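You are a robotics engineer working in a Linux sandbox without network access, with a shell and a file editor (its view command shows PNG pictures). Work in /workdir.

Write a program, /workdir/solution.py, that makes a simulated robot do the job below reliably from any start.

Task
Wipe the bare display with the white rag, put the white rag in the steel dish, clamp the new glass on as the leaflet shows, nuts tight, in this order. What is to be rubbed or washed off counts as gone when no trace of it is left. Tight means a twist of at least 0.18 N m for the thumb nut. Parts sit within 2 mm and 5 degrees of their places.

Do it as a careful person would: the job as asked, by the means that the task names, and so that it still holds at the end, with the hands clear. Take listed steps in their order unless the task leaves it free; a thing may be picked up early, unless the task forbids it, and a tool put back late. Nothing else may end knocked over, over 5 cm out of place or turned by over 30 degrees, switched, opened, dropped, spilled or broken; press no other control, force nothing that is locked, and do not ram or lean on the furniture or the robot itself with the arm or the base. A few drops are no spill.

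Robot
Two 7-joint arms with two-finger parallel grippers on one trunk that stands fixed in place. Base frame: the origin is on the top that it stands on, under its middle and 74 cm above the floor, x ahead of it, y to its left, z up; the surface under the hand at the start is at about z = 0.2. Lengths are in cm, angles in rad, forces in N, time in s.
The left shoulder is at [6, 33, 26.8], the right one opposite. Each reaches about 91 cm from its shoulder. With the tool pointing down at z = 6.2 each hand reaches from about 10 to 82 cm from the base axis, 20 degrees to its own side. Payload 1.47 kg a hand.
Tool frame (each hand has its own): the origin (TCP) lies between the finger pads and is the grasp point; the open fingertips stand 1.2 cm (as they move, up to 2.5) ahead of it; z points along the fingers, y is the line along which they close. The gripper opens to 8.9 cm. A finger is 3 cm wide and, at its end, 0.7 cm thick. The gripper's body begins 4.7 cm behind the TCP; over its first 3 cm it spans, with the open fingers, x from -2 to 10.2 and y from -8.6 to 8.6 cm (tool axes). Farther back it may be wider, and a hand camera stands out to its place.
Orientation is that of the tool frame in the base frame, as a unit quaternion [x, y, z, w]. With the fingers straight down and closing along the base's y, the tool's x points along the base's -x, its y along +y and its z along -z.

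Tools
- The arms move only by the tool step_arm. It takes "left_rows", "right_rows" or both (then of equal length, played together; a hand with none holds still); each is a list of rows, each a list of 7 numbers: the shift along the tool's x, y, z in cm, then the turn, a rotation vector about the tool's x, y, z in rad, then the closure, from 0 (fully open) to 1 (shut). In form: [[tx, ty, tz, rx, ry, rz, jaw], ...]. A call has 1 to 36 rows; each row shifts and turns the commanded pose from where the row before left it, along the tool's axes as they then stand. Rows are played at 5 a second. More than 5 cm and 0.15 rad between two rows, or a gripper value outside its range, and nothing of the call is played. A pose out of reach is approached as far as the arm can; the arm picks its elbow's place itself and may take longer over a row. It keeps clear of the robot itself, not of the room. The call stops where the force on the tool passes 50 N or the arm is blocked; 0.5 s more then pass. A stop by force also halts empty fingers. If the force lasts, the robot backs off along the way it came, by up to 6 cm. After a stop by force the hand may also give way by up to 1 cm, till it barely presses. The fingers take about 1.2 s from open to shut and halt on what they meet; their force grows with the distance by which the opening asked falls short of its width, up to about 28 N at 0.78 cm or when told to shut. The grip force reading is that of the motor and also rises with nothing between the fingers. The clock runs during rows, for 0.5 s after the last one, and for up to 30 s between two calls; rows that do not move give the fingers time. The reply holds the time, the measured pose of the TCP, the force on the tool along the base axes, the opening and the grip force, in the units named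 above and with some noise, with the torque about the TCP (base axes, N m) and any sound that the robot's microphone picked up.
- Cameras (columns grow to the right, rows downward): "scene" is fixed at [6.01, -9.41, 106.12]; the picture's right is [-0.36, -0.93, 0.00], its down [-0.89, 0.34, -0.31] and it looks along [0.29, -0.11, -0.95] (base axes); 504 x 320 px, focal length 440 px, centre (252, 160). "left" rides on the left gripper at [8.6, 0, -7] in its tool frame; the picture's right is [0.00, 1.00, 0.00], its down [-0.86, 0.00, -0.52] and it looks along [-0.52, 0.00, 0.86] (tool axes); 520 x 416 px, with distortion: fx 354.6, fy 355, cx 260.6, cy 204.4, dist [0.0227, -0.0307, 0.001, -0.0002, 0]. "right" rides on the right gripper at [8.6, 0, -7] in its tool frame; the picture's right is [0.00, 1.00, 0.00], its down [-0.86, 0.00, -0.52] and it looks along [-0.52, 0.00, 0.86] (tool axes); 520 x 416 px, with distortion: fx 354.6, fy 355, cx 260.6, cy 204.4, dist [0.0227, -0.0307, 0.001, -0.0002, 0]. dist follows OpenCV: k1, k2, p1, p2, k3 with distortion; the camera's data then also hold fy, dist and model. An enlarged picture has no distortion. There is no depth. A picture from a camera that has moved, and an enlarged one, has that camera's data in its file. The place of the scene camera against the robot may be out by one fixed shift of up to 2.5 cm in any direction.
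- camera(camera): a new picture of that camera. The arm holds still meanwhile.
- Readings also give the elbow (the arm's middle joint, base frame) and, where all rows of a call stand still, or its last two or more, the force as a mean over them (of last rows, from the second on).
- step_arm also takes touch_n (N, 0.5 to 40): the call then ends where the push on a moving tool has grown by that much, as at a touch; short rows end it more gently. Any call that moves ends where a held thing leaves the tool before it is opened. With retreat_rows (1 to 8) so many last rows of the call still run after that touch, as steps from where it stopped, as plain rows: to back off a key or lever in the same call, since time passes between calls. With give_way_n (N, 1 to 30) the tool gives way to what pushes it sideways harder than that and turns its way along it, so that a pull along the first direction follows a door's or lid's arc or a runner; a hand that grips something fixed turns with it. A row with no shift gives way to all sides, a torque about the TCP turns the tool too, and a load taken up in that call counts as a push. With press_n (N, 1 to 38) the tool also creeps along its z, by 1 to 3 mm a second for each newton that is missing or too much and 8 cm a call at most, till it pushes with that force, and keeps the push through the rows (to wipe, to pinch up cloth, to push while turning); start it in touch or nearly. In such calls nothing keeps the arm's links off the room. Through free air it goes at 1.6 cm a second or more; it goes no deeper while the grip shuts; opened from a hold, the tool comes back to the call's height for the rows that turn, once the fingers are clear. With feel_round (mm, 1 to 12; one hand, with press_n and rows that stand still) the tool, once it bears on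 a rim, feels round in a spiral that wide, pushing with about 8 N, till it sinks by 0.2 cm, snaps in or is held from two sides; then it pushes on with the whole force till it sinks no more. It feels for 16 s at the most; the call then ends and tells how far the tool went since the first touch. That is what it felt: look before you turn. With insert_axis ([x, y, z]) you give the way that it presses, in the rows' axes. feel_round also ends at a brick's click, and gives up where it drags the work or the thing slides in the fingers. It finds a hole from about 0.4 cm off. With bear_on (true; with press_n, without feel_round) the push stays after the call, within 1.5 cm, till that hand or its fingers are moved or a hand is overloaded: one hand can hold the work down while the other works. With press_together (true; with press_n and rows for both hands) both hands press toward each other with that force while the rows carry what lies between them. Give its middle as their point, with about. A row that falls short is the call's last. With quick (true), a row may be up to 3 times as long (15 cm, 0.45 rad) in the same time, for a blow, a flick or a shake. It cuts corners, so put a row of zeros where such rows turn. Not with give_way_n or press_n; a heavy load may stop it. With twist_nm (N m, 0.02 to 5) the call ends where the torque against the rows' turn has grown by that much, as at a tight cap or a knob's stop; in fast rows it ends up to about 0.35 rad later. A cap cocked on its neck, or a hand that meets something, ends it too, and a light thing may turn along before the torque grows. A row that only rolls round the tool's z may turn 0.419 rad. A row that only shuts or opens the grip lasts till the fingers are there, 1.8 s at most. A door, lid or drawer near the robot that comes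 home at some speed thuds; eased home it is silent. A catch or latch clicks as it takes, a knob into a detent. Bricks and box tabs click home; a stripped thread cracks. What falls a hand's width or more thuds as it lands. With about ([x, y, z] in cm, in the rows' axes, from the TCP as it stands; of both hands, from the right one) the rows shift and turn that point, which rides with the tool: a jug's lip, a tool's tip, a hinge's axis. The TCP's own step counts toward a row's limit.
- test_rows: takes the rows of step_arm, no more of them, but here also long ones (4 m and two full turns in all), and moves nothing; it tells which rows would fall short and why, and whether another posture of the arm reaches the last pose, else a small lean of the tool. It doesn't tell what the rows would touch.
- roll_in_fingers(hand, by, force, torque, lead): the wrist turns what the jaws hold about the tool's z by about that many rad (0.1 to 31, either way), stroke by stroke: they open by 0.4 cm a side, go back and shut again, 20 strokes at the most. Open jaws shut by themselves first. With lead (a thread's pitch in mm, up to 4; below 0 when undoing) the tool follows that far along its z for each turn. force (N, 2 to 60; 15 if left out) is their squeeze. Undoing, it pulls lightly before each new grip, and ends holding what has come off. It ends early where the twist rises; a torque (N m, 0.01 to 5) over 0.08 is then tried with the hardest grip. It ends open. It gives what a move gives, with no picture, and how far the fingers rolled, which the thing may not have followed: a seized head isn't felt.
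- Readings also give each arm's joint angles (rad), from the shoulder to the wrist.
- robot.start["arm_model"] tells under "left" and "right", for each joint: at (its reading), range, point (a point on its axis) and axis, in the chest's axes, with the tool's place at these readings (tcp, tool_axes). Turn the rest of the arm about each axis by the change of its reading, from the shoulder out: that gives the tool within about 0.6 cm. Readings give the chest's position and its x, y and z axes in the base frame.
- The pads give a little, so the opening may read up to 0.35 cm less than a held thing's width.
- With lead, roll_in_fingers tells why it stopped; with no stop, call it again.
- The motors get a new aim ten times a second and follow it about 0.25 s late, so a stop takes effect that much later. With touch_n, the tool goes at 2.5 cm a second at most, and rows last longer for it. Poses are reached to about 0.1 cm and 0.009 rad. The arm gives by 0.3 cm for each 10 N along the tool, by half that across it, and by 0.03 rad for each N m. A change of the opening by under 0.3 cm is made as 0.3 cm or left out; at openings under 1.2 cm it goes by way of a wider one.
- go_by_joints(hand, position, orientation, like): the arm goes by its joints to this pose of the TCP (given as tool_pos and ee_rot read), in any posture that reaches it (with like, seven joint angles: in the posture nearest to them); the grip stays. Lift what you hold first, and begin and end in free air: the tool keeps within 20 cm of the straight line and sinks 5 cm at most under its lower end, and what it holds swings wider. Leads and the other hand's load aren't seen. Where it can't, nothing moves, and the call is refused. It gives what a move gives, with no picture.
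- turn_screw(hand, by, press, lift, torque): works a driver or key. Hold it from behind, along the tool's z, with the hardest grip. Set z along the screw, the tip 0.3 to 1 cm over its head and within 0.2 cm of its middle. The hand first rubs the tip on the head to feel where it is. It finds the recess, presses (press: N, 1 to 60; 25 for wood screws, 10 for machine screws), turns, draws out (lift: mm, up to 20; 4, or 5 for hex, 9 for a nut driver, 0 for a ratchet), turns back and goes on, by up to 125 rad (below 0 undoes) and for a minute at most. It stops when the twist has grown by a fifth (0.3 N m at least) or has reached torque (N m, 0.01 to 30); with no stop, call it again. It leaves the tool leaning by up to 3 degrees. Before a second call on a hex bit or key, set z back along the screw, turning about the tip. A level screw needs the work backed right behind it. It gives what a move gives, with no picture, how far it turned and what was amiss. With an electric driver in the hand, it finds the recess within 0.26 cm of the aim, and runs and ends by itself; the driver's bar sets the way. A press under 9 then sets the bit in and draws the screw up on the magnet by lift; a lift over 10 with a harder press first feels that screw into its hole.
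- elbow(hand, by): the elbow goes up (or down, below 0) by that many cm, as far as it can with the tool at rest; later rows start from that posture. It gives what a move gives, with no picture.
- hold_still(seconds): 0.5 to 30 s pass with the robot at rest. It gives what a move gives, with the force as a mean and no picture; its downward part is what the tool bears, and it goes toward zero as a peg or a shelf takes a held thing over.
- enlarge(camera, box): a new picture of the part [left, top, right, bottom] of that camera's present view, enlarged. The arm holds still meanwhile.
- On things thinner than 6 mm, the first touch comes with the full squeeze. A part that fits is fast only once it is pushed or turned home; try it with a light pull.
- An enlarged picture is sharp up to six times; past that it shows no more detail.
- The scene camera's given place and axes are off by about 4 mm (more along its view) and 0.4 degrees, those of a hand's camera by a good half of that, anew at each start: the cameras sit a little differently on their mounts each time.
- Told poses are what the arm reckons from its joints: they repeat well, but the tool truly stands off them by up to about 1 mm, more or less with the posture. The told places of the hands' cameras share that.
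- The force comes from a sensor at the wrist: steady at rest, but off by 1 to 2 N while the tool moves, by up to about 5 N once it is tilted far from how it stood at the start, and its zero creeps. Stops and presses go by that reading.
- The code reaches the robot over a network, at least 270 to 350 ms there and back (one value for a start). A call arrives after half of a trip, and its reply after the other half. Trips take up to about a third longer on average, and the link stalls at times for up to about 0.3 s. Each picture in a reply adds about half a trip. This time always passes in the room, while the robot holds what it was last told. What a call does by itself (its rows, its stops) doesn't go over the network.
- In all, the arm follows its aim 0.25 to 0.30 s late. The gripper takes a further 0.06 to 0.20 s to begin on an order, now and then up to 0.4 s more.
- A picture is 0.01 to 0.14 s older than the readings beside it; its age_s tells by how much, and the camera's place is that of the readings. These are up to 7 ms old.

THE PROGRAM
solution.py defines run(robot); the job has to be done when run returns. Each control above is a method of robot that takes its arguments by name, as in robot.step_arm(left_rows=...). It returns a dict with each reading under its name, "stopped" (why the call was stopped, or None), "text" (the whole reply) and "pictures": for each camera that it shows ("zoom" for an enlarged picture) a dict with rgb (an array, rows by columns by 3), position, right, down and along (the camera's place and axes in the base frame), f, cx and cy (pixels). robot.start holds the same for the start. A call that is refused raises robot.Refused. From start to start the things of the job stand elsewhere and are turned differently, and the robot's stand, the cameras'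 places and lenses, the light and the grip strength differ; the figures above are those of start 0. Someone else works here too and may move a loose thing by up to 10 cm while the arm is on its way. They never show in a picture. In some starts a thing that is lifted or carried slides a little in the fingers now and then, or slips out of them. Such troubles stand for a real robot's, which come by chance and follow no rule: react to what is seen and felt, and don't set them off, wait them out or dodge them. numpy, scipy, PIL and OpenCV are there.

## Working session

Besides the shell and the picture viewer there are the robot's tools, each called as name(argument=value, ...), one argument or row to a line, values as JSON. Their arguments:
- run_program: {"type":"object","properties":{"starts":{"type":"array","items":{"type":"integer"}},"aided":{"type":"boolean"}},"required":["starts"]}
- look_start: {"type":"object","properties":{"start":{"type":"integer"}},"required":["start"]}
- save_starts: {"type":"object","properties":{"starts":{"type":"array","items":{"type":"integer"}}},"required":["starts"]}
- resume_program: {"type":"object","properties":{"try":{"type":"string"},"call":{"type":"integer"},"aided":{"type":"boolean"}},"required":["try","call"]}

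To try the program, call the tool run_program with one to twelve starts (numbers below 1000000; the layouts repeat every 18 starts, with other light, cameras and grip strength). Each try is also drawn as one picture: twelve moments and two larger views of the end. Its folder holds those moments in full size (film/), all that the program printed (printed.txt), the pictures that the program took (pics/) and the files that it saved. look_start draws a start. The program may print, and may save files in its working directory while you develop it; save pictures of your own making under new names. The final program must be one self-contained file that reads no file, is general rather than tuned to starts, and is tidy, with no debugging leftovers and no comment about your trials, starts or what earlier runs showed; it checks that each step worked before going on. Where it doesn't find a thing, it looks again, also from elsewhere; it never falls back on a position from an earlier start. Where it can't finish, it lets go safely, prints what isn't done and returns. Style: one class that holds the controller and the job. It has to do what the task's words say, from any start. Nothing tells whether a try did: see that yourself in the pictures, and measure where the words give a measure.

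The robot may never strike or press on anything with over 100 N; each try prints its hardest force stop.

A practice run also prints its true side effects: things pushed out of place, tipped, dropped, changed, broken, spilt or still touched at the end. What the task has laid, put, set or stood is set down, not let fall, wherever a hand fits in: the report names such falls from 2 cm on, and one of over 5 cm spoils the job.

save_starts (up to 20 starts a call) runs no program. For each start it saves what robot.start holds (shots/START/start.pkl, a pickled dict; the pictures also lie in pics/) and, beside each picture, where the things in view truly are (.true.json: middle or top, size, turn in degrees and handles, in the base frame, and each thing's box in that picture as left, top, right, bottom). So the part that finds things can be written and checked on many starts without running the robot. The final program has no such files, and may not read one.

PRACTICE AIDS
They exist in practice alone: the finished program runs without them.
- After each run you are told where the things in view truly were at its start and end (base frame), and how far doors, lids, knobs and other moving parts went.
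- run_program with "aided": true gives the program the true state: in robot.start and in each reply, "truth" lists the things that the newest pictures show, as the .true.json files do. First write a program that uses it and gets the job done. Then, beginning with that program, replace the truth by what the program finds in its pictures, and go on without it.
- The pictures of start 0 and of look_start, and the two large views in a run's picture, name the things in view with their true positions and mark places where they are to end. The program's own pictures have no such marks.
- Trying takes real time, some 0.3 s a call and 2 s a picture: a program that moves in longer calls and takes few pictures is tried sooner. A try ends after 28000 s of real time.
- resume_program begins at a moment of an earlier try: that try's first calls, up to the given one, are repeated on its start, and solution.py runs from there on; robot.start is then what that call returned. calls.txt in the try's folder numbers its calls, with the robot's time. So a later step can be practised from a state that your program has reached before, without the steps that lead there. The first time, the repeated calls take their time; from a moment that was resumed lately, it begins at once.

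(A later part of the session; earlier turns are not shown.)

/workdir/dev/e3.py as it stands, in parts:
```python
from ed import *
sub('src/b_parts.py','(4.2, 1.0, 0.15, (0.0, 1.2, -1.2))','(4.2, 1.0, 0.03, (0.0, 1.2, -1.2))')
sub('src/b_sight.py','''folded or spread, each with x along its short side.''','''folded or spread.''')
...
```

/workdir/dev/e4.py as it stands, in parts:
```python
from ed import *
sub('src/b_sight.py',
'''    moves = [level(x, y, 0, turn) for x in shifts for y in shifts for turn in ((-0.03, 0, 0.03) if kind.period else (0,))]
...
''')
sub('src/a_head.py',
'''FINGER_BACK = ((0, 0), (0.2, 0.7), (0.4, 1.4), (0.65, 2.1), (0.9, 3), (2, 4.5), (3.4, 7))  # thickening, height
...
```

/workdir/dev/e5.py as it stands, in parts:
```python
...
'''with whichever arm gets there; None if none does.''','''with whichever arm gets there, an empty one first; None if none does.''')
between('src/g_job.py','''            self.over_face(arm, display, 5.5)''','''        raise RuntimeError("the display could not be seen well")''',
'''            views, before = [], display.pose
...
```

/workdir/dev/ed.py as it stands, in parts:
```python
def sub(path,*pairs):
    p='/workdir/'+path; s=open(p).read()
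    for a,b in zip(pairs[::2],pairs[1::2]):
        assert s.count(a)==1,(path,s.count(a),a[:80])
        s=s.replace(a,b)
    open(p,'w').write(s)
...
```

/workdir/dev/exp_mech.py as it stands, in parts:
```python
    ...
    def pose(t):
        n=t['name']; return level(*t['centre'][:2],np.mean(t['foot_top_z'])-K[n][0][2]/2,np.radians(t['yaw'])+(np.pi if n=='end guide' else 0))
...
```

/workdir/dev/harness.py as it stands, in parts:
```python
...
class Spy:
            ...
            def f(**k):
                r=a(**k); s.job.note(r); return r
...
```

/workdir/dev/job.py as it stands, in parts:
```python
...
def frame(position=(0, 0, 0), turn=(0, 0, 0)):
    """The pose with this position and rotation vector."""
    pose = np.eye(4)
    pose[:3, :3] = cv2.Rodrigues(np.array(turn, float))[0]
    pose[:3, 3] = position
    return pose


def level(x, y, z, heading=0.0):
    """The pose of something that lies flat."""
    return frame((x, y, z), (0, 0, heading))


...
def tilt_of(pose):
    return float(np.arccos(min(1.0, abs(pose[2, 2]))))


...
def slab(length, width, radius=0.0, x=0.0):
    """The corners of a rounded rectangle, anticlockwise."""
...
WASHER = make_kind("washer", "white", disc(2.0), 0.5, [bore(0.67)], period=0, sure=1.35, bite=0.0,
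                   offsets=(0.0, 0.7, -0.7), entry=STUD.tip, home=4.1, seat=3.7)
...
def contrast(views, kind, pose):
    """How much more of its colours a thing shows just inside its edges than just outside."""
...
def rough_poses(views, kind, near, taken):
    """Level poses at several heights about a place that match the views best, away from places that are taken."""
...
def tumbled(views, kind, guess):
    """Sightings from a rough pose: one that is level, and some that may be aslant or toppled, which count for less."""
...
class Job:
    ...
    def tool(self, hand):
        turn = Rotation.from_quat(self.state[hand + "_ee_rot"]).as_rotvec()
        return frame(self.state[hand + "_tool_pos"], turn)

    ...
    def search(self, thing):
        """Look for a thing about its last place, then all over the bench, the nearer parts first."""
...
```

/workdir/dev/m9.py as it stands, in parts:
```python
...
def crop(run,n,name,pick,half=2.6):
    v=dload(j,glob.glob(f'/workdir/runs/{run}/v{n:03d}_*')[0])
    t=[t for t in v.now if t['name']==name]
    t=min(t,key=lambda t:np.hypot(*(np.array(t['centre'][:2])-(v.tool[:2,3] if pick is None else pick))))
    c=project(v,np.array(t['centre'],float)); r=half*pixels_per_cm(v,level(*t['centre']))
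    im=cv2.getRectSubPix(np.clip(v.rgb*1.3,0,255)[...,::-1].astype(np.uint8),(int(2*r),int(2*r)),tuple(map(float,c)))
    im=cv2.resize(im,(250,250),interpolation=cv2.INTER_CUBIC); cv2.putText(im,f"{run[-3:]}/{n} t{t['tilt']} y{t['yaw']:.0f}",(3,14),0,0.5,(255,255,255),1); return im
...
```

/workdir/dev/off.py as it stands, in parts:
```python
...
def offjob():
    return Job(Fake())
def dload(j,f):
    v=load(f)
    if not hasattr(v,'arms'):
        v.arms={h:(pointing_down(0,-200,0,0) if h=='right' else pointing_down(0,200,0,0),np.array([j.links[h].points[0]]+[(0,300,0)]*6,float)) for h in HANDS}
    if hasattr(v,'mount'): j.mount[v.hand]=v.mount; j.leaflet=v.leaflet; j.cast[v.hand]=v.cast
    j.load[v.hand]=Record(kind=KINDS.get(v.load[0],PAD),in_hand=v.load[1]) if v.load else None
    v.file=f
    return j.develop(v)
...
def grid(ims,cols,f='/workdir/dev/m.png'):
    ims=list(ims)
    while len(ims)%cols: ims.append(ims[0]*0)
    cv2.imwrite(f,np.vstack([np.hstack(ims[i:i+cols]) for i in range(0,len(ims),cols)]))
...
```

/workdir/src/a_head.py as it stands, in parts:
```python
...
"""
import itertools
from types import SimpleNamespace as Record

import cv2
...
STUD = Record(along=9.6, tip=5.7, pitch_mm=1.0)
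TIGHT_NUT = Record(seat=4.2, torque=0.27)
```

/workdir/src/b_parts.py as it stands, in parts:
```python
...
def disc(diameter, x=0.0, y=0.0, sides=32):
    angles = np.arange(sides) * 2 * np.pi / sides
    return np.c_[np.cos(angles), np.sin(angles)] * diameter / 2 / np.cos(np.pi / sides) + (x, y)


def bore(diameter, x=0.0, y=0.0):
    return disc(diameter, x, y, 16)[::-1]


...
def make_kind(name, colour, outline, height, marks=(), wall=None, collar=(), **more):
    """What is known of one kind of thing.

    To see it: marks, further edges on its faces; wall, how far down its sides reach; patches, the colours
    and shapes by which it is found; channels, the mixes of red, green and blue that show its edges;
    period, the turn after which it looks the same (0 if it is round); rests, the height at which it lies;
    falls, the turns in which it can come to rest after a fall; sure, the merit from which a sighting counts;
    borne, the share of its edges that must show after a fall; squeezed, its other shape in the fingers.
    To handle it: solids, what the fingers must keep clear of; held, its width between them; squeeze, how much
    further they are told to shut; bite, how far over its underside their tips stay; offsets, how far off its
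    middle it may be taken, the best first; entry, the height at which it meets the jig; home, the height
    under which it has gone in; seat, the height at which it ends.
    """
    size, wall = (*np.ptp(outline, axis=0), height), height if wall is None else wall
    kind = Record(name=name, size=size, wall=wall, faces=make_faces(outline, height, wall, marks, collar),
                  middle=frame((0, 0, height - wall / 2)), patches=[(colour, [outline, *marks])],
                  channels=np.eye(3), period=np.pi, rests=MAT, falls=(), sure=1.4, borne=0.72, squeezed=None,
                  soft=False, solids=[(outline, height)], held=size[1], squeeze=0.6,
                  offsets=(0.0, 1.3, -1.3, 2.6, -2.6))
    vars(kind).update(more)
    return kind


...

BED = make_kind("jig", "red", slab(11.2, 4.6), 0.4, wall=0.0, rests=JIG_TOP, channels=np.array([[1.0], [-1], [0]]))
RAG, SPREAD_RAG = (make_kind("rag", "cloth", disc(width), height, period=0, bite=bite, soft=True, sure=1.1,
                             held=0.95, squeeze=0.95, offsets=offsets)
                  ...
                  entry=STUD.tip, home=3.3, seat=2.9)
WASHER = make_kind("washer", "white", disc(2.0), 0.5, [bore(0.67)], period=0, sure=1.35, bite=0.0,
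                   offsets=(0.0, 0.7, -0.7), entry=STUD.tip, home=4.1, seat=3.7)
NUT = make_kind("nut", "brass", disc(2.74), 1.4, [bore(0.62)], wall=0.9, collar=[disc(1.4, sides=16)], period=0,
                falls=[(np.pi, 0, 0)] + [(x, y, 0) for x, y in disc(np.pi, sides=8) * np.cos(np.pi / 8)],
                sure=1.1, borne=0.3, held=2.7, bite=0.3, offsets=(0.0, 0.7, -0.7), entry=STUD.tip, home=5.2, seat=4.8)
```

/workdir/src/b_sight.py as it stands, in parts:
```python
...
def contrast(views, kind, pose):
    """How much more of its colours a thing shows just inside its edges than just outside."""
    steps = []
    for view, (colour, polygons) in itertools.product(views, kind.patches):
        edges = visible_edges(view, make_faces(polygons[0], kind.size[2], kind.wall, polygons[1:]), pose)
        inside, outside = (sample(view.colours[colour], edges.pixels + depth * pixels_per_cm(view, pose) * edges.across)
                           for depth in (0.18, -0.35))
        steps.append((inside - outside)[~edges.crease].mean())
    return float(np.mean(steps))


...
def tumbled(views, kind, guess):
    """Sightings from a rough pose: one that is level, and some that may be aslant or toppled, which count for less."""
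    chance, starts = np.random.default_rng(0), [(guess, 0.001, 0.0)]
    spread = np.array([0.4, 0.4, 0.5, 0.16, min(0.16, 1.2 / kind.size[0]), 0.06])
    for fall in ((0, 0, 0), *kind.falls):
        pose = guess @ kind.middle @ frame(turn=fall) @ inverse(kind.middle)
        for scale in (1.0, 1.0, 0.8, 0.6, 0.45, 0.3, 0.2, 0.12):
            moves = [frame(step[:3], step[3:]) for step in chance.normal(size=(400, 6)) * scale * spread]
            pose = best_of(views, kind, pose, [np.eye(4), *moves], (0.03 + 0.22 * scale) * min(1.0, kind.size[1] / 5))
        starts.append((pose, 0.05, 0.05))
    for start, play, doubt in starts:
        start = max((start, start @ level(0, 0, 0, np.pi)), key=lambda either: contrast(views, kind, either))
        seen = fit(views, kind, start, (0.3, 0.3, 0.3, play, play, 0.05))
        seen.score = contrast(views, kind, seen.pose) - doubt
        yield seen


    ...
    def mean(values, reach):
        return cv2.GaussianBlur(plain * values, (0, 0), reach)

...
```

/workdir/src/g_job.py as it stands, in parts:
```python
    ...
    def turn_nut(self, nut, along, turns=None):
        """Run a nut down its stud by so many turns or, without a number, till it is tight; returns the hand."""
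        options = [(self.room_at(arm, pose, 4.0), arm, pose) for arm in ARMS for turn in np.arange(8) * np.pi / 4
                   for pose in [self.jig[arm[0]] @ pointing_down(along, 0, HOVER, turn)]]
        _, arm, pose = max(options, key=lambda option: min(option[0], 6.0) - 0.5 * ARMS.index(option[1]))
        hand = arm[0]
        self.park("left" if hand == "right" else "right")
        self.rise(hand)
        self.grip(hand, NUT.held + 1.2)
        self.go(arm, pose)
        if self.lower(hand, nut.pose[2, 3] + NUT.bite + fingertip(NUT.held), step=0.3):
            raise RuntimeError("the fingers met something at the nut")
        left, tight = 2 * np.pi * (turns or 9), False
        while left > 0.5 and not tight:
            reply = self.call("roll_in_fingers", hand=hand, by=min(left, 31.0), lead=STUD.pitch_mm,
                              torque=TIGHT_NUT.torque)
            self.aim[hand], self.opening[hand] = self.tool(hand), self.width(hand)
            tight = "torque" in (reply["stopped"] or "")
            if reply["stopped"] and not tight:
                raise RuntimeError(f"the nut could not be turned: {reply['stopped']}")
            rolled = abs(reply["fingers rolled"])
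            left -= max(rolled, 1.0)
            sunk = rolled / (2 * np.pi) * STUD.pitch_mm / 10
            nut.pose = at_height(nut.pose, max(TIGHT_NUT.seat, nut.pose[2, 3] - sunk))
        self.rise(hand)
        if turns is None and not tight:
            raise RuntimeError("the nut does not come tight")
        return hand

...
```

```bash
cd /workdir; cat dev/st.sh dev/sm.py dev/m9.py dev/m10.py; for r in 469 473 474 476; do sh dev/st.sh 038_start$r 10 170 | head -14; done
```

```text
# st.sh RUN STEP [width]
awk -v n="#$2" '/\] ==/{on=($NF==n)} on{sub(/\| *[0-9]+\]/,"]"); gsub(/ +/," "); sub(/; the commanded pose is now the measured one/,""); sub(/the held thing left the tool/,"left"); if($0!~/Mishap: time/)print substr($0,1,'${3:-170}')}' /workdir/runs/$1/log.txt
import re,glob,sys
SH={'slipped out':'slip','met something':'met','did not close':'noclose','does not sit well':'badhold','askew':'askew','not go into':'noin','sit in its':'nosit','not found':'NF','could not be taken':'notake','out of reach':'OOR','time':'T','could not get':'nogo'}
for f in sorted(glob.glob(f'/workdir/runs/{sys.argv[1]}*/log.txt')):
    out=[];cur=None
    for l in open(f):
        m=re.search(r'== (\S+) ?(\S*) #(\d+)',l)
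        if m: cur=[m[2][:5] or m[1][:5],m[3],[]]; out.append(cur)
        elif 'DROP' in l: cur[2].append('D'+l.split('DROP')[1].split()[0])
        elif l.startswith('Mishap'):
            w=next((v for k,v in SH.items() if k in l),l[8:40].strip())
            if not(w=='slip' and cur[2] and cur[2][-1][0]=='D') and not(w=='T' and cur[2][-1:]==['T']): cur[2].append(w)
        elif l.startswith('Not done'): cur[2].append('**FAIL**')
    print(f.split('/')[-2][-3:],' | '.join('%s#%s %s'%(a,n,','.join(c)) for a,n,c in out if c))
from off import *
j=offjob(); ims=[]
def crop(run,n,name,pick,half=2.6):
    v=dload(j,glob.glob(f'/workdir/runs/{run}/v{n:03d}_*')[0])
    t=[t for t in v.now if t['name']==name]
    t=min(t,key=lambda t:np.hypot(*(np.array(t['centre'][:2])-(v.tool[:2,3] if pick is None else pick))))
    c=project(v,np.array(t['centre'],float)); r=half*pixels_per_cm(v,level(*t['centre']))
    im=cv2.getRectSubPix(np.clip(v.rgb*1.3,0,255)[...,::-1].astype(np.uint8),(int(2*r),int(2*r)),tuple(map(float,c)))
    im=cv2.resize(im,(250,250),interpolation=cv2.INTER_CUBIC); cv2.putText(im,f"{run[-3:]}/{n} t{t['tilt']} y{t['yaw']:.0f}",(3,14),0,0.5,(255,255,255),1); return im
if __name__=='__main__':
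    A=sys.argv[1:]
    for a in A:
        run,ns,*k=a.split(':')
        for n in ns.split(','): ims.append(crop(run,int(n),k[0] if k else 'thumb nut',None,5 if k else 2.6))
    grid(ims,6)
from off import *
import time,re
j=offjob(); j.mat=slab(200,200)
# every pair of consecutive look_from views made in examine, with the thing truly near
def pairs(pat,kinds):
    for d in sorted(glob.glob('/workdir/runs/'+pat)):
        seen=set()
        for l in open(d+'/log.txt'):
            m=re.search(r'examine (\d+) ([a-z ]+) (True|False)',l)
            if m and m.group(2) in kinds:
                n=int(m.group(1)); fs=[glob.glob(f'{d}/v{k:03d}_*look_from*') for k in (n-1,n)]
                if not all(fs): continue
                V=[dload(j,f[0]) for f in fs]; kind=KINDS[m.group(2)]
                mid=(V[0].tool[:2,3]+V[1].tool[:2,3])/2
                T=[t for t in V[1].now if t['name']==NAMES[kind.name] and np.hypot(*(np.array(t['centre'][:2])-mid))<5]
                if not T: continue
                t=min(T,key=lambda t:np.hypot(*(np.array(t['centre'][:2])-mid))); key=(kind.name,*t['centre'])
                if key in seen: continue
                seen.add(key); yield d[-3:],n,kind,V,t,mid
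if __name__=='__main__':
  ims=[]
  for run,n,kind,V,t,mid in pairs(sys.argv[1],sys.argv[2].split(',')):
    t0=time.time(); G=rough_poses(V,kind,level(*mid,0),[])
    F=[s for p in G for s in tumbled(V,kind,p)]
    if not F: print(run,n,kind.name,'none',t['tilt']); continue
    F.sort(key=lambda s:-s.score-s.support); b=F[0]; c=b.pose@frame((0,0,kind.size[2]/2)); tl=lambda p:np.degrees(np.arccos(p[2,2]))
    alt=[s for s in F if abs(tl(s.pose)-tl(c))>30]
    print(run,n,kind.name,'%.2f+%.2f'%(b.score,b.support),(c[:3,3]-t['centre']).round(2),'tilt %.0f/%s'%(tl(c),t['tilt']),'alt %.2f t%.0f'%(alt[0].score+alt[0].support,tl(alt[0].pose)) if alt else '','%d %.1fs'%(len(G),time.time()-t0),flush=True)
    for v in V:
        im=draw(v,kind,b.pose,sc=3); p=project(v,c[:3,3])*3; r=3*pixels_per_cm(v,c)*(kind.size[1]/2+1.2)
        ims.append(cv2.resize(cv2.getRectSubPix(im,(int(2*r),)*2,tuple(map(float,p))),(150,150),interpolation=cv2.INTER_AREA))
  grid(ims,10)
[ 484.4] == place_on_jig washer #10
[ 490.7] confirm 45 washer True (36.67 -57.10 0.20 0.0° t0.0) 0.99+0.88/1.00 TRUE [36.6, -57.0] [0.2, 0.7] y56.0 t0
[ 490.7] take ('right', 'folded') (36.38 -57.26 2.72 45.0° t0.0) open 3.4 merit 3.83 off 0.0 FEEL 
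[ 498.1] lower to 2.17 touch 2.66 
[ 500.9] grip 1.96 14.8 (36.70 -57.11 2.71 44.8° t0.2) [0.0, 0.1, 2.0]
[ 503.6] DROP 0.0 (36.65 -57.11 9.39 44.8° t0.3)
[ 508.6] LOST in step_arm None [[28.12, 47.97, 22.01], [36.67, -57.11, 9.4]] [6.72, 1.36]
Mishap: the washer slipped out of the fingers.
[ 517.1] examine 47 washer False (36.67 -57.12 0.20 44.8° t0.0) TRUE [37.3, -57.8] [-0.2, 2.4] y61.0 t90
[ 584.4] examine 53 washer False (36.67 -57.12 0.20 44.8° t0.0) TRUE [37.3, -57.8] [-0.2, 2.4] y61.0 t90
[ 612.8] examine 55 washer False (36.67 -57.12 0.20 44.8° t0.0) TRUE [37.3, -57.8] [-0.2, 2.4] y61.0 t90
[ 681.7] examine 65 washer False (36.67 -57.12 0.20 44.8° t0.0) TRUE [37.3, -57.8] [-0.2, 2.4] y61.0 t90
[ 711.0] examine 71 washer False (36.67 -57.12 0.20 44.8° t0.0) TRUE [37.3, -57.8] [-0.2, 2.4] y61.0 t90
[ 749.0] examine 75 washer False (36.67 -57.12 0.20 44.8° t0.0) TRUE [37.3, -57.8] [-0.2, 2.4] y61.0 t90
[ 306.0] == place_on_jig washer #10
[ 312.8] confirm 39 washer True (35.80 -64.79 0.00 0.0° t0.1) 0.97+0.79/1.00 TRUE [35.7, -64.8] [0.0, 0.5] y-153.0 t0
[ 312.8] take ('right', 'folded') (35.68 -65.23 2.52 75.0° t0.0) open 3.4 merit 2.60 off -0.7 FEEL 
[ 320.4] lower to 1.97 touch 2.44 
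[ 323.8] grip 2.0 16.4 (35.63 -65.44 2.52 74.8° t0.0) [-0.6, -0.7, 2.7]
[ 329.8] DROP 1.0 (33.62 -23.20 9.87 74.7° t0.3)
[ 334.9] LOST in step_arm None [[28.0, 47.85, 22.02], [33.65, -23.22, 9.88]] [6.72, 1.4]
Mishap: the washer slipped out of the fingers.
[ 357.0] examine 43 washer False (33.83 -22.56 0.20 74.7° t0.0) TRUE [43.9, -21.4] [-0.2, 2.4] y-116.0 t90
[ 426.3] examine 49 washer False (33.83 -22.56 0.20 74.7° t0.0) TRUE [43.9, -21.4] [-0.2, 2.4] y-116.0 t90
[ 445.4] examine 53 washer False (33.83 -22.56 0.20 74.7° t0.0) TRUE [43.9, -21.4] [-0.2, 2.4] y-116.0 t90
[ 508.7] examine 59 washer False (33.83 -22.56 0.20 74.7° t0.0) TRUE [43.9, -21.4] [-0.2, 2.4] y-116.0 t90
[ 530.3] examine 63 washer False (33.83 -22.56 0.20 74.7° t0.0) TRUE [43.9, -21.4] [-0.2, 2.4] y-116.0 t90
[ 585.7] examine 69 washer False (33.83 -22.56 0.20 74.7° t0.0) TRUE [43.9, -21.4] [-0.2, 2.4] y-116.0 t90
[ 637.0] == place_on_jig washer #10
[ 643.5] confirm 60 washer True (47.11 -44.37 0.22 0.0° t0.1) 0.98+0.83/1.00 TRUE [47.0, -44.5] [0.2, 0.7] y-71.0 t0
[ 643.5] take ('right', 'folded') (47.16 -44.37 2.72 90.0° t0.0) open 3.4 merit 3.80 off 0.0 FEEL 
[ 650.8] lower to 2.17 touch 2.66 
[ 654.0] grip 1.89 16.6 (47.12 -44.39 2.71 89.8° t0.0) [-0.1, -0.8, 2.2]
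[ 657.9] DROP 0.6 (31.04 -34.01 9.80 89.7° t0.1)
[ 662.4] LOST in step_arm None [[28.07, 47.97, 22.04], [29.21, -31.93, 9.79]] [7.55, 1.41]
Mishap: the washer slipped out of the fingers.
[ 682.9] examine 64 washer False (29.21 -31.93 0.20 89.7° t0.0) TRUE [30.1, -29.9] [-0.2, 2.4] y-20.0 t90
[ 698.5] examine 67 washer False (29.21 -31.93 0.20 89.7° t0.0) TRUE [30.1, -29.9] [-0.2, 2.4] y-20.0 t90
[ 709.8] examine 69 washer False (29.21 -31.93 0.20 89.7° t0.0) 
[ 751.0] examine 73 washer False (29.21 -31.93 0.20 89.7° t0.0) 
[ 818.9] examine 78 washer False (29.21 -31.93 0.20 89.7° t0.0) TRUE [30.1, -29.9] [-0.2, 2.4] y-20.0 t90
[ 853.5] examine 81 washer False (29.21 -31.93 0.20 89.7° t0.0) TRUE [30.1, -29.9] [-0.2, 2.4] y-20.0 t90
[ 553.7] == place_on_jig washer #10
[ 560.6] confirm 60 washer True (38.25 -60.69 0.22 0.0° t0.1) 0.99+0.94/1.00 TRUE [38.1, -60.6] [0.2, 0.7] y148.0 t0
[ 560.6] take ('right', 'folded') (37.73 -60.74 2.72 -150.0° t0.0) open 3.4 merit 3.83 off -0.0 FEEL 
[ 568.2] lower to 2.17 touch 2.67 
[ 571.5] grip 1.92 10.8 (38.31 -60.69 2.73 -150.0° t0.1) [0.6, -0.4, 0.0]
[ 575.0] DROP 0.3 (36.36 -48.12 9.80 -150.0° t0.2)
[ 579.6] LOST in step_arm None [[28.02, 47.95, 22.0], [35.37, -44.89, 9.76]] [6.72, 1.44]
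Mishap: the washer slipped out of the fingers.
[ 588.2] examine 62 washer False (35.37 -44.90 0.20 -150.0° t0.0) TRUE [36.6, -47.0] [-0.2, 2.4] y-123.0 t90
[ 624.2] examine 68 washer False (35.37 -44.90 0.20 -150.0° t0.0) TRUE [36.6, -47.0] [-0.2, 2.4] y-123.0 t90
[ 704.8] examine 77 washer False (35.37 -44.90 0.20 -150.0° t0.0) TRUE [36.6, -47.0] [-0.2, 2.4] y-123.0 t90
[ 776.8] examine 83 washer False (35.37 -44.90 0.20 -150.0° t0.0) TRUE [36.6, -47.0] [-0.2, 2.4] y-123.0 t90
[ 794.6] examine 86 washer False (35.37 -44.90 0.20 -150.0° t0.0) TRUE [36.6, -47.0] [-0.2, 2.4] y-123.0 t90
[ 856.4] examine 91 washer False (35.37 -44.90 0.20 -150.0° t0.0) TRUE [36.6, -47.0] [-0.2, 2.4] y-123.0 t90
```

```bash
cd /workdir/dev; cp -r ../src src_v4; python3 - <<'E'
from ed import *
import inspect; print(inspect.getsource(sub))
sub('src/a_head.py','import itertools\n','import itertools\nimport re\n','TIGHT_NUT = Record(seat=4.2, torque=0.27)','TIGHT_NUT = Record(seat=4.2, torque=0.27, enough=0.23)    # enough: where the fingers slip before the full torque')
sub('src/g_job.py','''            tight = "torque" in (reply["stopped"] or "")
            if reply["stopped"] and not tight:
                raise RuntimeError(f"the nut could not be turned: {reply['stopped']}")
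''','''            stopped = reply["stopped"] or ""
            twists = re.findall(r"about ([\\d.]+) N m", stopped)
            tight = "torque" in stopped or any(float(twist) >= TIGHT_NUT.enough for twist in twists)
            if stopped and not tight:
                raise RuntimeError(f"the nut could not be turned: {stopped}")
''')
sub('src/b_parts.py','''WASHER = make_kind("washer", "white", disc(2.0), 0.5, [bore(0.67)], period=0, sure=1.35, bite=0.0,
                   offsets''','''WASHER = make_kind("washer", "white", disc(2.0), 0.5, [bore(0.67)], period=0, falls=ON_RIM, sure=1.35, bite=0.0,
                   offsets''','''                falls=[(np.pi, 0, 0)] + [(x, y, 0) for x, y in disc(np.pi, sides=8) * np.cos(np.pi / 8)],
                sure=1.1, borne=0.3, held=2.7, bite=0.3, offsets=(0.0, 0.7, -0.7), entry=STUD.tip, home=5.2, seat=4.8)''','''                falls=[(np.pi, 0, 0), *ON_RIM], sure=1.1, borne=0.3, held=2.7, bite=0.3, offsets=(0.0, 0.7, -0.7),
                entry=STUD.tip, home=5.2, seat=4.8)''','''
BED = make_kind''','''ON_RIM = [(x, y, 0) for x, y in disc(np.pi, sides=8) * np.cos(np.pi / 8)]

BED = make_kind''')
E
sh build.sh dev; python3 m10.py '038_start4[67][93461]' washer
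```

```text
def sub(path,*pairs):
    p='/workdir/'+path; s=open(p).read()
    for a,b in zip(pairs[::2],pairs[1::2]):
        assert s.count(a)==1,(path,s.count(a),a[:80])
        s=s.replace(a,b)
    open(p,'w').write(s)

466 63 washer 0.89+0.83 [-0.   -0.02  0.01] tilt 0/0 alt 1.32 t137 4 8.6s
466 70 washer 0.89+0.89 [-0.03  0.11  0.01] tilt 0/0 alt 1.49 t30 4 8.3s
469 47 washer 0.33+0.76 [ 0.02 -0.14  0.22] tilt 88/90 alt 0.53 t55 3 6.1s
469 92 washer 0.77+0.76 [ 0.26 -0.08 -0.01] tilt 0/0 alt 1.26 t121 4 6.9s
471 41 washer 0.88+0.88 [0.11 0.09 0.02] tilt 0/0 alt 1.13 t67 4 6.7s
471 50 washer 0.84+0.83 [0.08 0.05 0.01] tilt 0/0 alt 1.15 t129 4 6.8s
473 63 washer 0.90+0.81 [ 0.13  0.06 -0.  ] tilt 0/0 alt 1.44 t144 4 6.6s
473 88 washer 1.00+0.97 [0.07 0.06 0.01] tilt 0/0 alt 1.26 t39 4 6.5s
474 64 washer 0.26+0.81 [0.06 0.13 0.19] tilt 91/90 alt 0.68 t38 4 7.0s
476 62 washer 0.87+0.85 [-3.73 -5.31 -0.66] tilt 0/90 alt 1.60 t158 4 6.8s
```

View /workdir/dev/m.png

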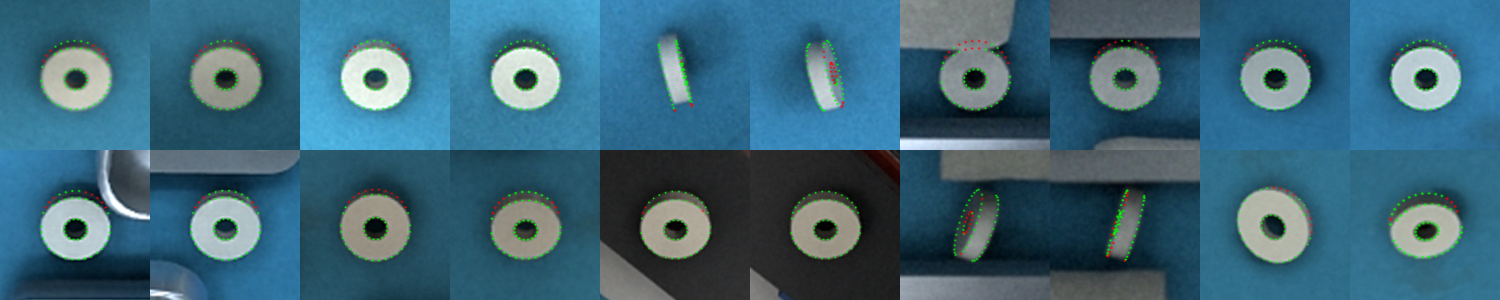

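```bash
cd /workdir/dev; python3 - <<'E'
from m9 import *
ims=[]
for run,ns,p in (('038_start469',(46,47,52,53),(37.3,-57.8)),('038_start473',(42,43,48,49,62,63),(43.9,-21.4)),('038_start474',(63,64),(30.1,-29.9)),('038_start476',(61,62,67,68),(36.6,-47))):
    for n in ns:
        try: ims.append(crop(run,n,'nylon washer',np.array(p),3.0))
        except Exception as e: print(run,n,e)
grid(ims,6,'/workdir/dev/m2.png')
E
```

```text
(no output)
```

View /workdir/dev/m2.png

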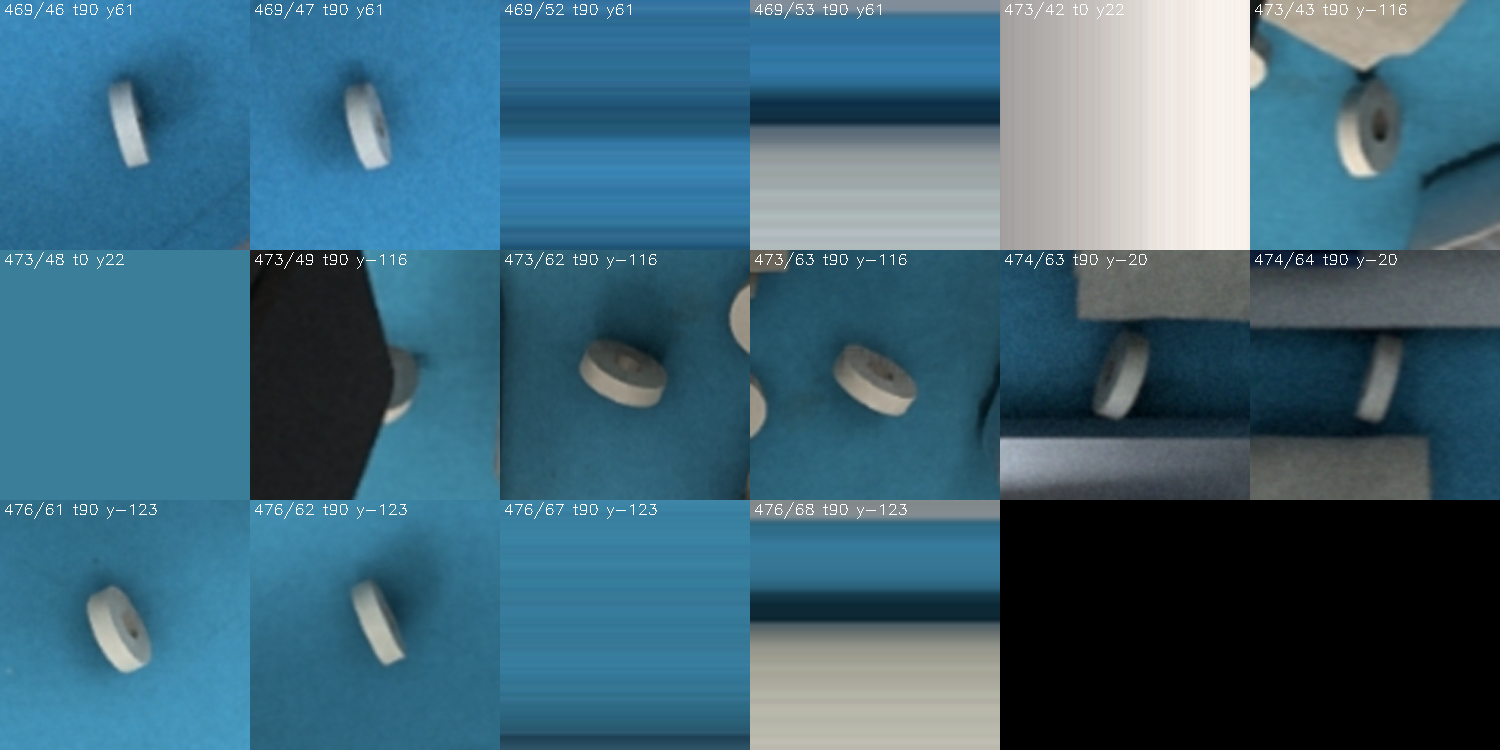

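```bash
cd /workdir/dev; cat > m11.py <<'E'
from off import *
import time,re,job
j=offjob(); j.mat=slab(200,200)
def pairs(pat):
    for d in sorted(glob.glob('/workdir/runs/'+pat)):
        for l in open(d+'/log.txt'):
            m=re.search(r'examine (\d+) washer (True|False)',l)
            if m:
                n=int(m.group(1)); fs=[glob.glob(f'{d}/v{k:03d}_*look_from*') for k in (n-1,n)]
                if not all(fs): continue
                V=[dload(j,f[0]) for f in fs]
                mid=(V[0].tool[:2,3]+V[1].tool[:2,3])/2
                T=[t for t in V[1].now+V[0].now if t['name']=='nylon washer']
                yield d[-3:],n,V,T,mid
def con(V,pose,col,marks):
    k=Record(**{**vars(WASHER),'patches':[(col,[disc(2.0)]+marks)]}); return contrast(V,k,pose)
if __name__=='__main__':
  for run,n,V,T,mid in pairs(sys.argv[1]):
    flatw=[level(*t['centre']) for t in T if t['tilt']<45]; st=[t for t in T if t['tilt']>45 and np.hypot(*(np.array(t['centre'][:2])-mid))<8]
    G=rough_poses(V,WASHER,level(*mid,0),flatw)
    F=[s for p in G for s in tumbled(V,WASHER,p) if abs(s.pose[2,2])<0.5]
    if not F: print(run,n,'none',bool(st),flush=True); continue
    for s in F: s.g=con(V,s.pose,'grey',[]); s.w=con(V,s.pose,'white',[])
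    b=max(F,key=lambda s:s.g+s.support); c=b.pose@frame((0,0,.25))
    print(run,n,'STAND' if st else '     ','sup %.2f old %.2f white %.2f grey %.2f'%(b.support,b.score,b.w,b.g),c[:3,3].round(1),'t%.0f h%.0f'%(np.degrees(np.arccos(c[2,2])),np.degrees(np.arctan2(c[1,2],c[0,2]))),(st[0]['centre'],st[0]['yaw']) if st else '',len(G),flush=True)
E
(python3 m11.py '038_start4[6][9]'; python3 m11.py '038_start473' ) > a.txt & (python3 m11.py '038_start47[46]') > b.txt; wait; cat a.txt b.txt
```

```text
469 47 STAND sup 0.76 old 0.33 white 0.61 grey 0.92 [ 37.3 -57.9   1.3] t88 h150 ([37.3, -57.8, 1.1], 61.0) 3
469 53       sup 0.65 old 0.20 white 0.40 grey 0.63 [31.7 -8.5  0. ] t83 h89  4
469 55       sup 0.56 old 0.14 white 0.29 grey 0.36 [ 26.9 -10.9   6. ] t86 h111  4
469 65       sup 0.70 old 0.22 white 0.39 grey 0.53 [ 38.2 -24.    2.5] t90 h91  4
469 71       sup 0.50 old 0.11 white 0.24 grey 0.34 [ 39.  -28.8   1.8] t85 h85  4
469 75       sup 0.55 old 0.14 white 0.29 grey 0.16 [ 24.6 -15.6   3.4] t60 h152  4
469 80       sup 0.71 old 0.35 white 0.38 grey 0.52 [ 39.9 -21.1  -0.8] t82 h-92  4
469 92       sup 0.49 old 0.27 white 0.49 grey 0.48 [ 38.3 -24.    2.2] t80 h95  4
469 94       sup 0.51 old 0.55 white 0.69 grey 0.71 [ 35.6 -28.2   0.2] t118 h-68  4
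469 96       sup 0.48 old -0.11 white -0.01 grey 0.13 [ 32.  -24.   -0.7] t108 h-179  4
469 98       sup 0.55 old 0.16 white 0.28 grey 0.29 [ 35.3 -22.5   5.3] t115 h-0  4
469 100       sup 0.58 old 0.49 white 0.63 grey 0.68 [ 35.4 -28.4  -0.1] t67 h76  4
473 43       sup 0.61 old 0.19 white 0.33 grey 0.30 [ 24.2 -31.3   1. ] t81 h-90  4
473 49       sup 0.69 old 0.41 white 0.57 grey 0.52 [24.6 -8.8  1.5] t99 h-90  4
473 53       sup 0.57 old 0.31 white 0.52 grey 0.53 [ 33.  -30.6   0.6] t110 h-2  4
473 59 STAND sup 0.36 old 0.26 white 0.48 grey 0.42 [32.8 -9.7  3.7] t76 h96 ([43.9, -21.4, 1.1], -116.0) 4
473 63 STAND sup 0.69 old 0.18 white 0.36 grey 0.50 [ 38.7 -23.9   1.4] t95 h-90 ([43.9, -21.4, 1.1], -116.0) 4
473 69       sup 0.63 old -0.18 white -0.17 grey 0.39 [ 38.9 -16.8   2.1] t88 h-102  4
473 74       sup 0.88 old 0.41 white 0.69 grey 0.52 [31.6 -8.5  5.1] t86 h-91  4
473 88       sup 0.45 old 0.12 white 0.26 grey 0.25 [ 33.7 -18.9   5.6] t86 h180  4
474 64 STAND sup 0.80 old 0.26 white 0.48 grey 0.94 [ 30.2 -29.8   1.3] t91 h-109 ([30.1, -29.9, 1.1], -20.0) 4
474 67 STAND sup 0.97 old 0.30 white 0.52 grey 0.83 [ 30.1 -29.8   1.2] t91 h71 ([30.1, -29.9, 1.1], -20.0) 4
474 69 STAND sup 0.75 old 0.03 white 0.14 grey 0.19 [ 25.4 -34.5  -0. ] t82 h-180 ([30.1, -29.9, 1.1], -20.0) 4
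474 73       sup 0.48 old 0.28 white 0.46 grey 0.49 [ 21.3 -13.4   3.7] t113 h91  4
474 78       sup 0.57 old -0.21 white -0.15 grey 0.37 [ 33.2 -20.9   6.9] t76 h-180  4
474 81       sup 0.62 old 0.13 white 0.26 grey 0.46 [ 19.6 -14.    2.3] t66 h91  4
474 87       sup 0.78 old 0.39 white 0.66 grey 0.50 [ 19.5 -13.6   1.2] t90 h-90  4
474 92       sup 0.97 old -0.14 white -0.10 grey 0.45 [ 39.1 -25.6   1.5] t81 h-90  4
474 94       sup 0.62 old -0.05 white 0.05 grey 0.53 [ 31.6 -15.6   5.1] t95 h180  4
474 101       sup 0.46 old 0.12 white 0.27 grey 0.37 [ 19.6 -14.2   3.1] t101 h-173  4
474 103 STAND sup 0.73 old 0.21 white 0.41 grey 0.72 [ 29.8 -29.7   1.6] t92 h70 ([30.1, -29.9, 1.1], -20.0) 4
476 62 STAND sup 0.82 old 0.32 white 0.55 grey 0.94 [ 36.6 -47.1   1.3] t85 h145 ([36.6, -47.0, 1.1], -123.0) 4
476 68       sup 0.90 old 0.46 white 0.76 grey 0.52 [25.2 -8.7  1.9] t93 h-90  4
476 77       sup 0.45 old 0.31 white 0.45 grey 0.44 [31.3 -9.4  1.7] t91 h106  4
476 83       sup 0.66 old 0.30 white 0.52 grey 0.45 [32.2 -9.3  3.7] t80 h88  4
476 86       sup 0.82 old 0.21 white 0.42 grey 0.68 [30.8 -8.7  0.6] t93 h-90  4
476 91       sup 0.57 old 0.29 white 0.48 grey 0.69 [30.2 -8.9  1.7] t95 h-91  4
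476 95       sup 0.66 old -0.18 white -0.12 grey 0.53 [ 36.3 -10.4   5. ] t85 h1  4
476 100       sup 0.73 old 0.38 white 0.64 grey 0.64 [31.  -8.7  0.4] t92 h-89  4
```

```bash
cd /workdir/dev; python3 - <<'E'
from ed import *
sub('src/b_parts.py','''    borne, the share of its edges that must show after a fall; squeezed, its other shape in the fingers.
''','''    borne, the share of its edges that must show after a fall; edgewise, its patches when it stands on edge
    in its own shade; squeezed, its other shape in the fingers.
''','''falls=(), sure=1.4, borne=0.72, squeezed=None,
                  soft=False, solids''','''falls=(), sure=1.4, borne=0.72, edgewise=None,
                  squeezed=None, soft=False, solids''','''bite=0.0,
                   offsets=(0.0, 0.7, -0.7), entry''','''bite=0.0,
                   edgewise=[("grey", [disc(2.0)])], offsets=(0.0, 0.7, -0.7), entry''')
sub('src/b_sight.py','''    steps = []
    for view, (colour, polygons) in itertools.product(views, kind.patches):''','''    steps, on_edge = [], kind.edgewise is not None and tilt_of(pose) > 1.0
    for view, (colour, polygons) in itertools.product(views, kind.edgewise if on_edge else kind.patches):''','''    return float(np.mean(steps))
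''','''    return float(np.mean(steps)) - 0.2 * on_edge
''','''        yield seen
''','''        if seen.pose[2, 2] > -0.5 or (np.pi, 0, 0) in kind.falls:
            yield seen
''')
E
sh build.sh dev; for r in 469 471; do sh st.sh 038_start$r 11 170 | head -14; done; sh st.sh 038_start465 6 | head -40;  sh st.sh 038_start474 7 | head -40
```

```text
[ 842.0] == place_on_jig washer #11
[ 849.6] confirm 88 washer True (52.64 -52.11 0.19 0.0° t0.0) 0.99+0.92/1.00 TRUE [52.5, -52.1] [0.2, 0.7] y175.0 t0
[ 849.6] take ('right', 'folded') (52.31 -52.34 2.72 90.0° t0.0) open 3.4 merit 2.86 off 0.0 FEEL 
[ 857.9] lower to 2.17 touch 2.63 
[ 860.6] grip 2.0 13.9 (52.63 -52.16 2.69 89.8° t0.2) [0.5, 0.1, 1.7]
[ 864.5] DROP 0.6 (37.82 -31.75 9.78 89.8° t0.4)
[ 869.1] LOST in step_arm None [[27.97, 47.94, 22.03], [31.32, -23.74, 9.79]] [6.72, 1.4]
Mishap: the washer slipped out of the fingers.
[ 889.5] examine 92 washer True (35.36 -28.08 0.24 89.8° t0.0) 0.77+0.76/1.00 0.71+0.77/1.00 0.72+0.75/1.00 TRUE [35.1, -28.0] [0.2, 0.7] y171.0 t0
[ 889.5] PULL None
Mishap: the washer is out of reach.
[ 916.2] examine 94 washer True (35.32 -28.01 0.32 89.8° t0.0) 0.79+0.76/1.00 0.77+0.77/1.00 0.75+0.77/1.00 TRUE [35.1, -28.0] [0.2, 0.7] y171.0 t0
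[ 916.2] PULL None
Mishap: the washer is out of reach.
[ 361.4] == place_on_jig washer #11
[ 365.6] confirm 46 washer True (42.11 -7.05 0.20 0.0° t0.0) 0.98+0.90/1.00 TRUE [42.0, -7.1] [0.2, 0.7] y-74.0 t0
[ 365.6] take ('right', 'folded') (41.84 -7.23 2.72 135.0° t0.0) open 3.4 merit 3.84 off 0.0 FEEL 
[ 373.1] lower to 2.17 touch 2.72 
[ 376.1] grip 1.88 13.5 (42.09 -7.06 2.77 135.0° t0.2) [1.1, 0.6, 3.1]
[ 379.1] DROP 0.3 (38.79 -10.78 9.74 135.0° t0.1)
[ 383.8] LOST in step_arm None [[27.98, 48.02, 21.97], [31.23, -17.22, 9.75]] [6.72, 1.44]
Mishap: the washer slipped out of the fingers.
[ 420.0] examine 50 washer True (35.58 -10.45 0.26 135.1° t0.0) 0.84+0.83/1.00 0.82+0.85/1.00 0.80+0.85/1.00 TRUE [35.5, -10.5] [0.2, 0.7] y-109.0 t0
[ 420.0] PULL None
Mishap: the washer is out of reach.
[ 449.1] examine 52 washer True (35.57 -10.47 0.26 135.1° t0.0) 0.85+0.86/1.00 0.80+0.85/1.00 0.80+0.85/1.00 TRUE [35.5, -10.5] [0.2, 0.7] y-109.0 t0
[ 449.1] PULL None
Mishap: the washer is out of reach.
[ 163.2] == place_on_jig display #6
[ 166.8] confirm 22 display True (26.52 -0.60 1.25 -13.3° t0.2) 0.27+0.96/1.00 TRUE [26.7, -0.6] [1.3, 1.6] y-13.0 t0
[ 166.8] take ('right', 'folded') (26.80 -0.84 3.26 -13.1° t0.0) open 7.1 merit 4.15 off -0.0 
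[ 174.7] grip 5.69 15.5 (26.49 -0.60 3.32 -13.3° t0.0) [-0.1, 0.1, 0.3]
[ 177.7] DROP 0.3 (27.31 -6.03 9.96 -13.3° t0.0)
[ 182.2] LOST in step_arm None [[28.11, 47.98, 22.03], [27.7, -17.49, 9.91]] [8.89, 5.11]
Mishap: the display slipped out of the fingers.
[ 230.9] examine 26 display True (27.42 -7.19 1.41 2.8° t0.0) 0.54+0.91/1.00 0.54+0.87/1.00 0.49+0.91/1.00 TRUE [27.4, -7.1] [1.3, 1.7] y3.0 t1
[ 240.2] verify 27 True (27.43 -7.17 1.39 2.8° t0.6) 0.98/0.76
[ 240.2] take ('left', 'upright') (30.01 -7.06 3.57 -177.2° t0.0) open 7.1 merit -2.84 off -2.6 FEEL 
[ 246.9] lower to 2.74 touch 3.65 
Mishap: the fingers met something at the display.
[ 259.8] examine 29 display True (27.44 -7.17 1.37 2.9° t0.0) 0.78+0.83/1.00 0.73+0.85/1.00 0.77+0.75/1.00 TRUE [27.4, -7.1] [1.3, 1.7] y3.0 t1
[ 270.4] verify 30 True (27.58 -7.19 1.32 2.8° t1.0) 0.84/1.00
[ 270.4] take ('left', 'upright') (24.84 -7.31 3.57 -177.1° t0.0) open 6.4 merit -3.25 off 2.6 FEEL 
[ 277.4] lower to 2.92 touch 3.39 
[ 279.9] grip 5.11 1.6 (24.89 -7.41 3.66 -177.1° t0.1) [-0.9, -1.0, 2.9]
[ 281.3] grip 6.41 0.0 (24.82 -7.26 3.48 -177.0° t0.1) [-0.2, 1.8, 0.5]
Mishap: the fingers did not close on the display.
[ 295.4] examine 32 display True (27.22 -6.94 1.40 -2.4° t2.0) 0.77+0.90/1.00 0.77+0.90/1.00 0.77+0.90/1.00 TRUE [27.2, -6.9] [1.3, 1.7] y-2.0 t1
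[ 306.4] verify 33 True (27.18 -6.93 1.41 -2.4° t1.9) 0.97/1.00
[ 306.4] take ('left', 'upright') (25.92 -6.88 3.57 -2.4° t0.0) open 7.1 merit -2.55 off -1.3 FEEL 
[ 313.5] lower to 2.74 touch 3.27 
[ 315.9] grip 5.18 2.3 (25.92 -7.08 3.77 -2.5° t0.0) [-1.5, -1.3, 3.4]
[ 317.3] grip 7.09 0.1 (25.96 -6.91 3.53 -2.5° t0.0) [-0.8, 0.1, -0.3]
Mishap: the fingers did not close on the display.
[ 330.7] examine 35 display True (27.27 -6.90 1.46 -2.4° t0.0) 0.76+0.81/1.00 0.70+0.83/1.00 0.70+0.83/1.00 TRUE [27.2, -6.9] [1.3, 1.7] y-3.0 t1
[ 340.6] verify 36 True (27.22 -6.97 1.38 -2.6° t0.5) 0.93/0.76
[ 340.6] take ('left', 'upright') (22.64 -6.71 3.57 -2.4° t0.0) open 7.1 merit -2.90 off -4.6 FEEL RELAY
[ 347.9] lower to 2.74 touch 3.23 
[ 350.3] grip 5.11 1.4 (22.63 -6.92 3.65 -2.7° t0.5) [-1.2, -2.1, 2.5]
[ 351.7] grip 7.13 0.0 (22.64 -6.75 3.47 -2.7° t0.2) [-0.8, -0.3, -0.2]
Mishap: the fingers did not close on the display.
[ 358.8] posture off 0.25 [ 1.14 -0.03 0. 2.26 -0. 0.91 -1.98] [ 0.89 -0.03 0.26 2.26 0.01 0.91 -1.99]
[ 363.7] examine 38 display True (27.34 -6.90 1.40 -2.6° t0.0) 0.57+0.90/1.00 0.57+0.87/1.00 0.52+0.91/1.00 TRUE [27.3, -6.8] [1.3, 1.7] y-2.0 t1
[ 373.0] verify 39 True (27.29 -6.90 1.37 -2.4° t0.5) 0.94/0.81
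[ 373.0] take ('left', 'upright') (23.87 -6.74 3.57 -2.6° t0.0) open 7.1 merit -3.05 off -3.5 FEEL RELAY
[ 380.3] lower to 2.74 touch 3.21 
[ 382.9] grip 5.15 1.5 (23.90 -6.88 3.64 -2.5° t0.6) [-1.3, -1.5, 2.4]
[ 384.4] grip 7.09 0.1 (23.95 -6.76 3.43 -2.5° t0.2) [-0.5, -0.4, -0.3]
[ 293.0] == place_on_jig glass #7
[ 297.4] confirm 32 glass True (16.93 9.32 1.23 1.0° t0.1) 0.97+1.00/1.00 TRUE [16.9, 9.4] [1.3, 1.5] y1.0 t0
[ 297.4] take ('left', 'upright') (17.09 8.88 3.17 -178.9° t0.0) open 7.1 merit 4.06 off 0.0 
[ 306.0] grip 5.7 23.9 (16.98 9.33 3.15 -178.6° t0.3) [-0.1, -0.1, 0.5]
[ 310.4] DROP 0.6 (21.09 -10.86 9.82 -178.4° t0.3)
[ 315.8] LOST in step_arm None [[22.12, -18.3, 9.73], [13.99, -56.97, 10.96]] [5.07, 5.48]
Mishap: the glass slipped out of the fingers.
[ 367.6] examine 36 glass True (21.45 -8.79 0.26 -14.7° t3.0) 0.88+0.98/1.00 0.88+0.98/1.00 0.88+0.98/1.00 TRUE [21.4, -8.8] [0.2, 0.8] y-15.0 t177
[ 374.6] verify 37 True (21.47 -8.81 0.25 -14.7° t3.2) 1.00/0.71
[ 374.6] take ('left', 'upright') (16.97 -7.72 2.57 -14.7° t3.0) open 7.1 merit -2.94 off -4.6 FEEL RELAY
[ 382.2] lower to 1.75 touch 2.33 
[ 384.9] grip 5.14 2.3 (17.01 -7.87 2.88 -14.5° t2.9) [-0.5, -0.2, 5.5]
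[ 386.8] grip 7.1 0.1 (17.02 -7.88 2.89 -14.5° t3.0) [0.0, -0.2, -0.1]
Mishap: the fingers did not close on the glass.
[ 396.7] examine 39 glass True (21.57 -8.75 0.24 -15.4° t3.1) 0.92+0.98/1.00 0.92+0.97/1.00 0.92+0.97/1.00 TRUE [21.5, -8.7] [0.2, 0.8] y-15.0 t177
[ 405.8] posture off 0.26 [ 1.53 0.06 -0.2 2.37 0. 0.76 1.06] [ 1.27 0.07 0.06 2.37 -0.02 0.77 1.07]
[ 405.8] verify 40 True (21.58 -8.77 0.26 -15.4° t3.2) 1.00/0.64
[ 405.8] take ('left', 'upright') (15.98 -7.33 2.56 -15.4° t3.1) open 7.1 merit -3.74 off -5.8 FEEL RELAY
[ 413.3] lower to 1.74 touch 2.31 
[ 416.0] grip 5.11 4.5 (16.05 -7.52 2.89 -15.6° t2.9) [-0.8, -1.4, 5.5]
[ 417.9] grip 7.07 0.0 (16.05 -7.53 2.91 -15.7° t2.9) [-0.1, 0.0, 0.0]
Mishap: the fingers did not close on the glass.
[ 428.8] examine 42 glass True (21.66 -8.71 0.28 -16.4° t3.0) 0.89+0.83/1.00 0.89+0.83/1.00 0.89+0.83/1.00 TRUE [21.6, -8.7] [0.2, 0.8] y-16.0 t177
[ 438.0] verify 43 True (21.66 -8.73 0.24 -16.4° t3.1) 1.00/0.64
[ 438.0] take ('left', 'upright') (16.10 -7.19 2.61 -16.4° t3.0) open 7.1 merit -7.66 off -5.8 FEEL RELAY
[ 445.6] lower to 1.79 touch 2.32 
[ 448.4] grip 5.14 2.2 (16.16 -7.32 2.89 -16.4° t2.8) [-0.4, 0.4, 6.3]
[ 450.2] grip 7.07 0.0 (16.16 -7.32 2.90 -16.4° t2.9) [-0.2, 0.0, -0.2]
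Mishap: the fingers did not close on the glass.
[ 472.2] examine 45 glass True (21.74 -8.58 0.19 -17.3° t3.1) 0.91+1.00/1.00 0.91+1.00/1.00 0.91+1.00/1.00 TRUE [21.7, -8.6] [0.2, 0.8] y-17.0 t177
[ 472.2] PULL (('right', 'folded'), '(21.74 -8.58 2.81 -17.3° t0.0)', array([2.5, 0. ]))
[ 499.9] lower to 1.81 touch 3.06 
[ 520.5] examine 47 glass True (22.16 -8.65 0.26 -14.3° t0.0) 0.94+0.89/1.00 0.94+0.89/1.00 0.89+0.93/1.00 TRUE [22.1, -8.6] [0.2, 0.8] y-14.0 t177
[ 528.0] verify 48 True (22.14 -8.64 0.23 -14.3° t1.1) 0.93/1.00
[ 528.0] take ('left', 'upright') (22.16 -8.65 2.37 -14.3° t0.0) open 7.1 merit -1.45 off -0.0 FEEL 
[ 535.3] lower to 1.54 touch 2.45 
Mishap: the fingers met something at the glass.
[ 547.0] examine 50 glass True (22.13 -8.66 0.24 -14.3° t2.9) 0.93+0.97/1.00 0.93+0.97/1.00 0.93+0.97/1.00 TRUE [22.1, -8.6] [0.2, 0.8] y-14.0 t177
[ 555.1] verify 51 True (22.16 -8.67 0.24 -14.3° t3.1) 1.00/0.64
[ 555.1] take ('left', 'upright') (16.52 -7.34 2.56 -14.3° t2.9) open 7.1 merit -3.57 off -5.8 FEEL RELAY
```

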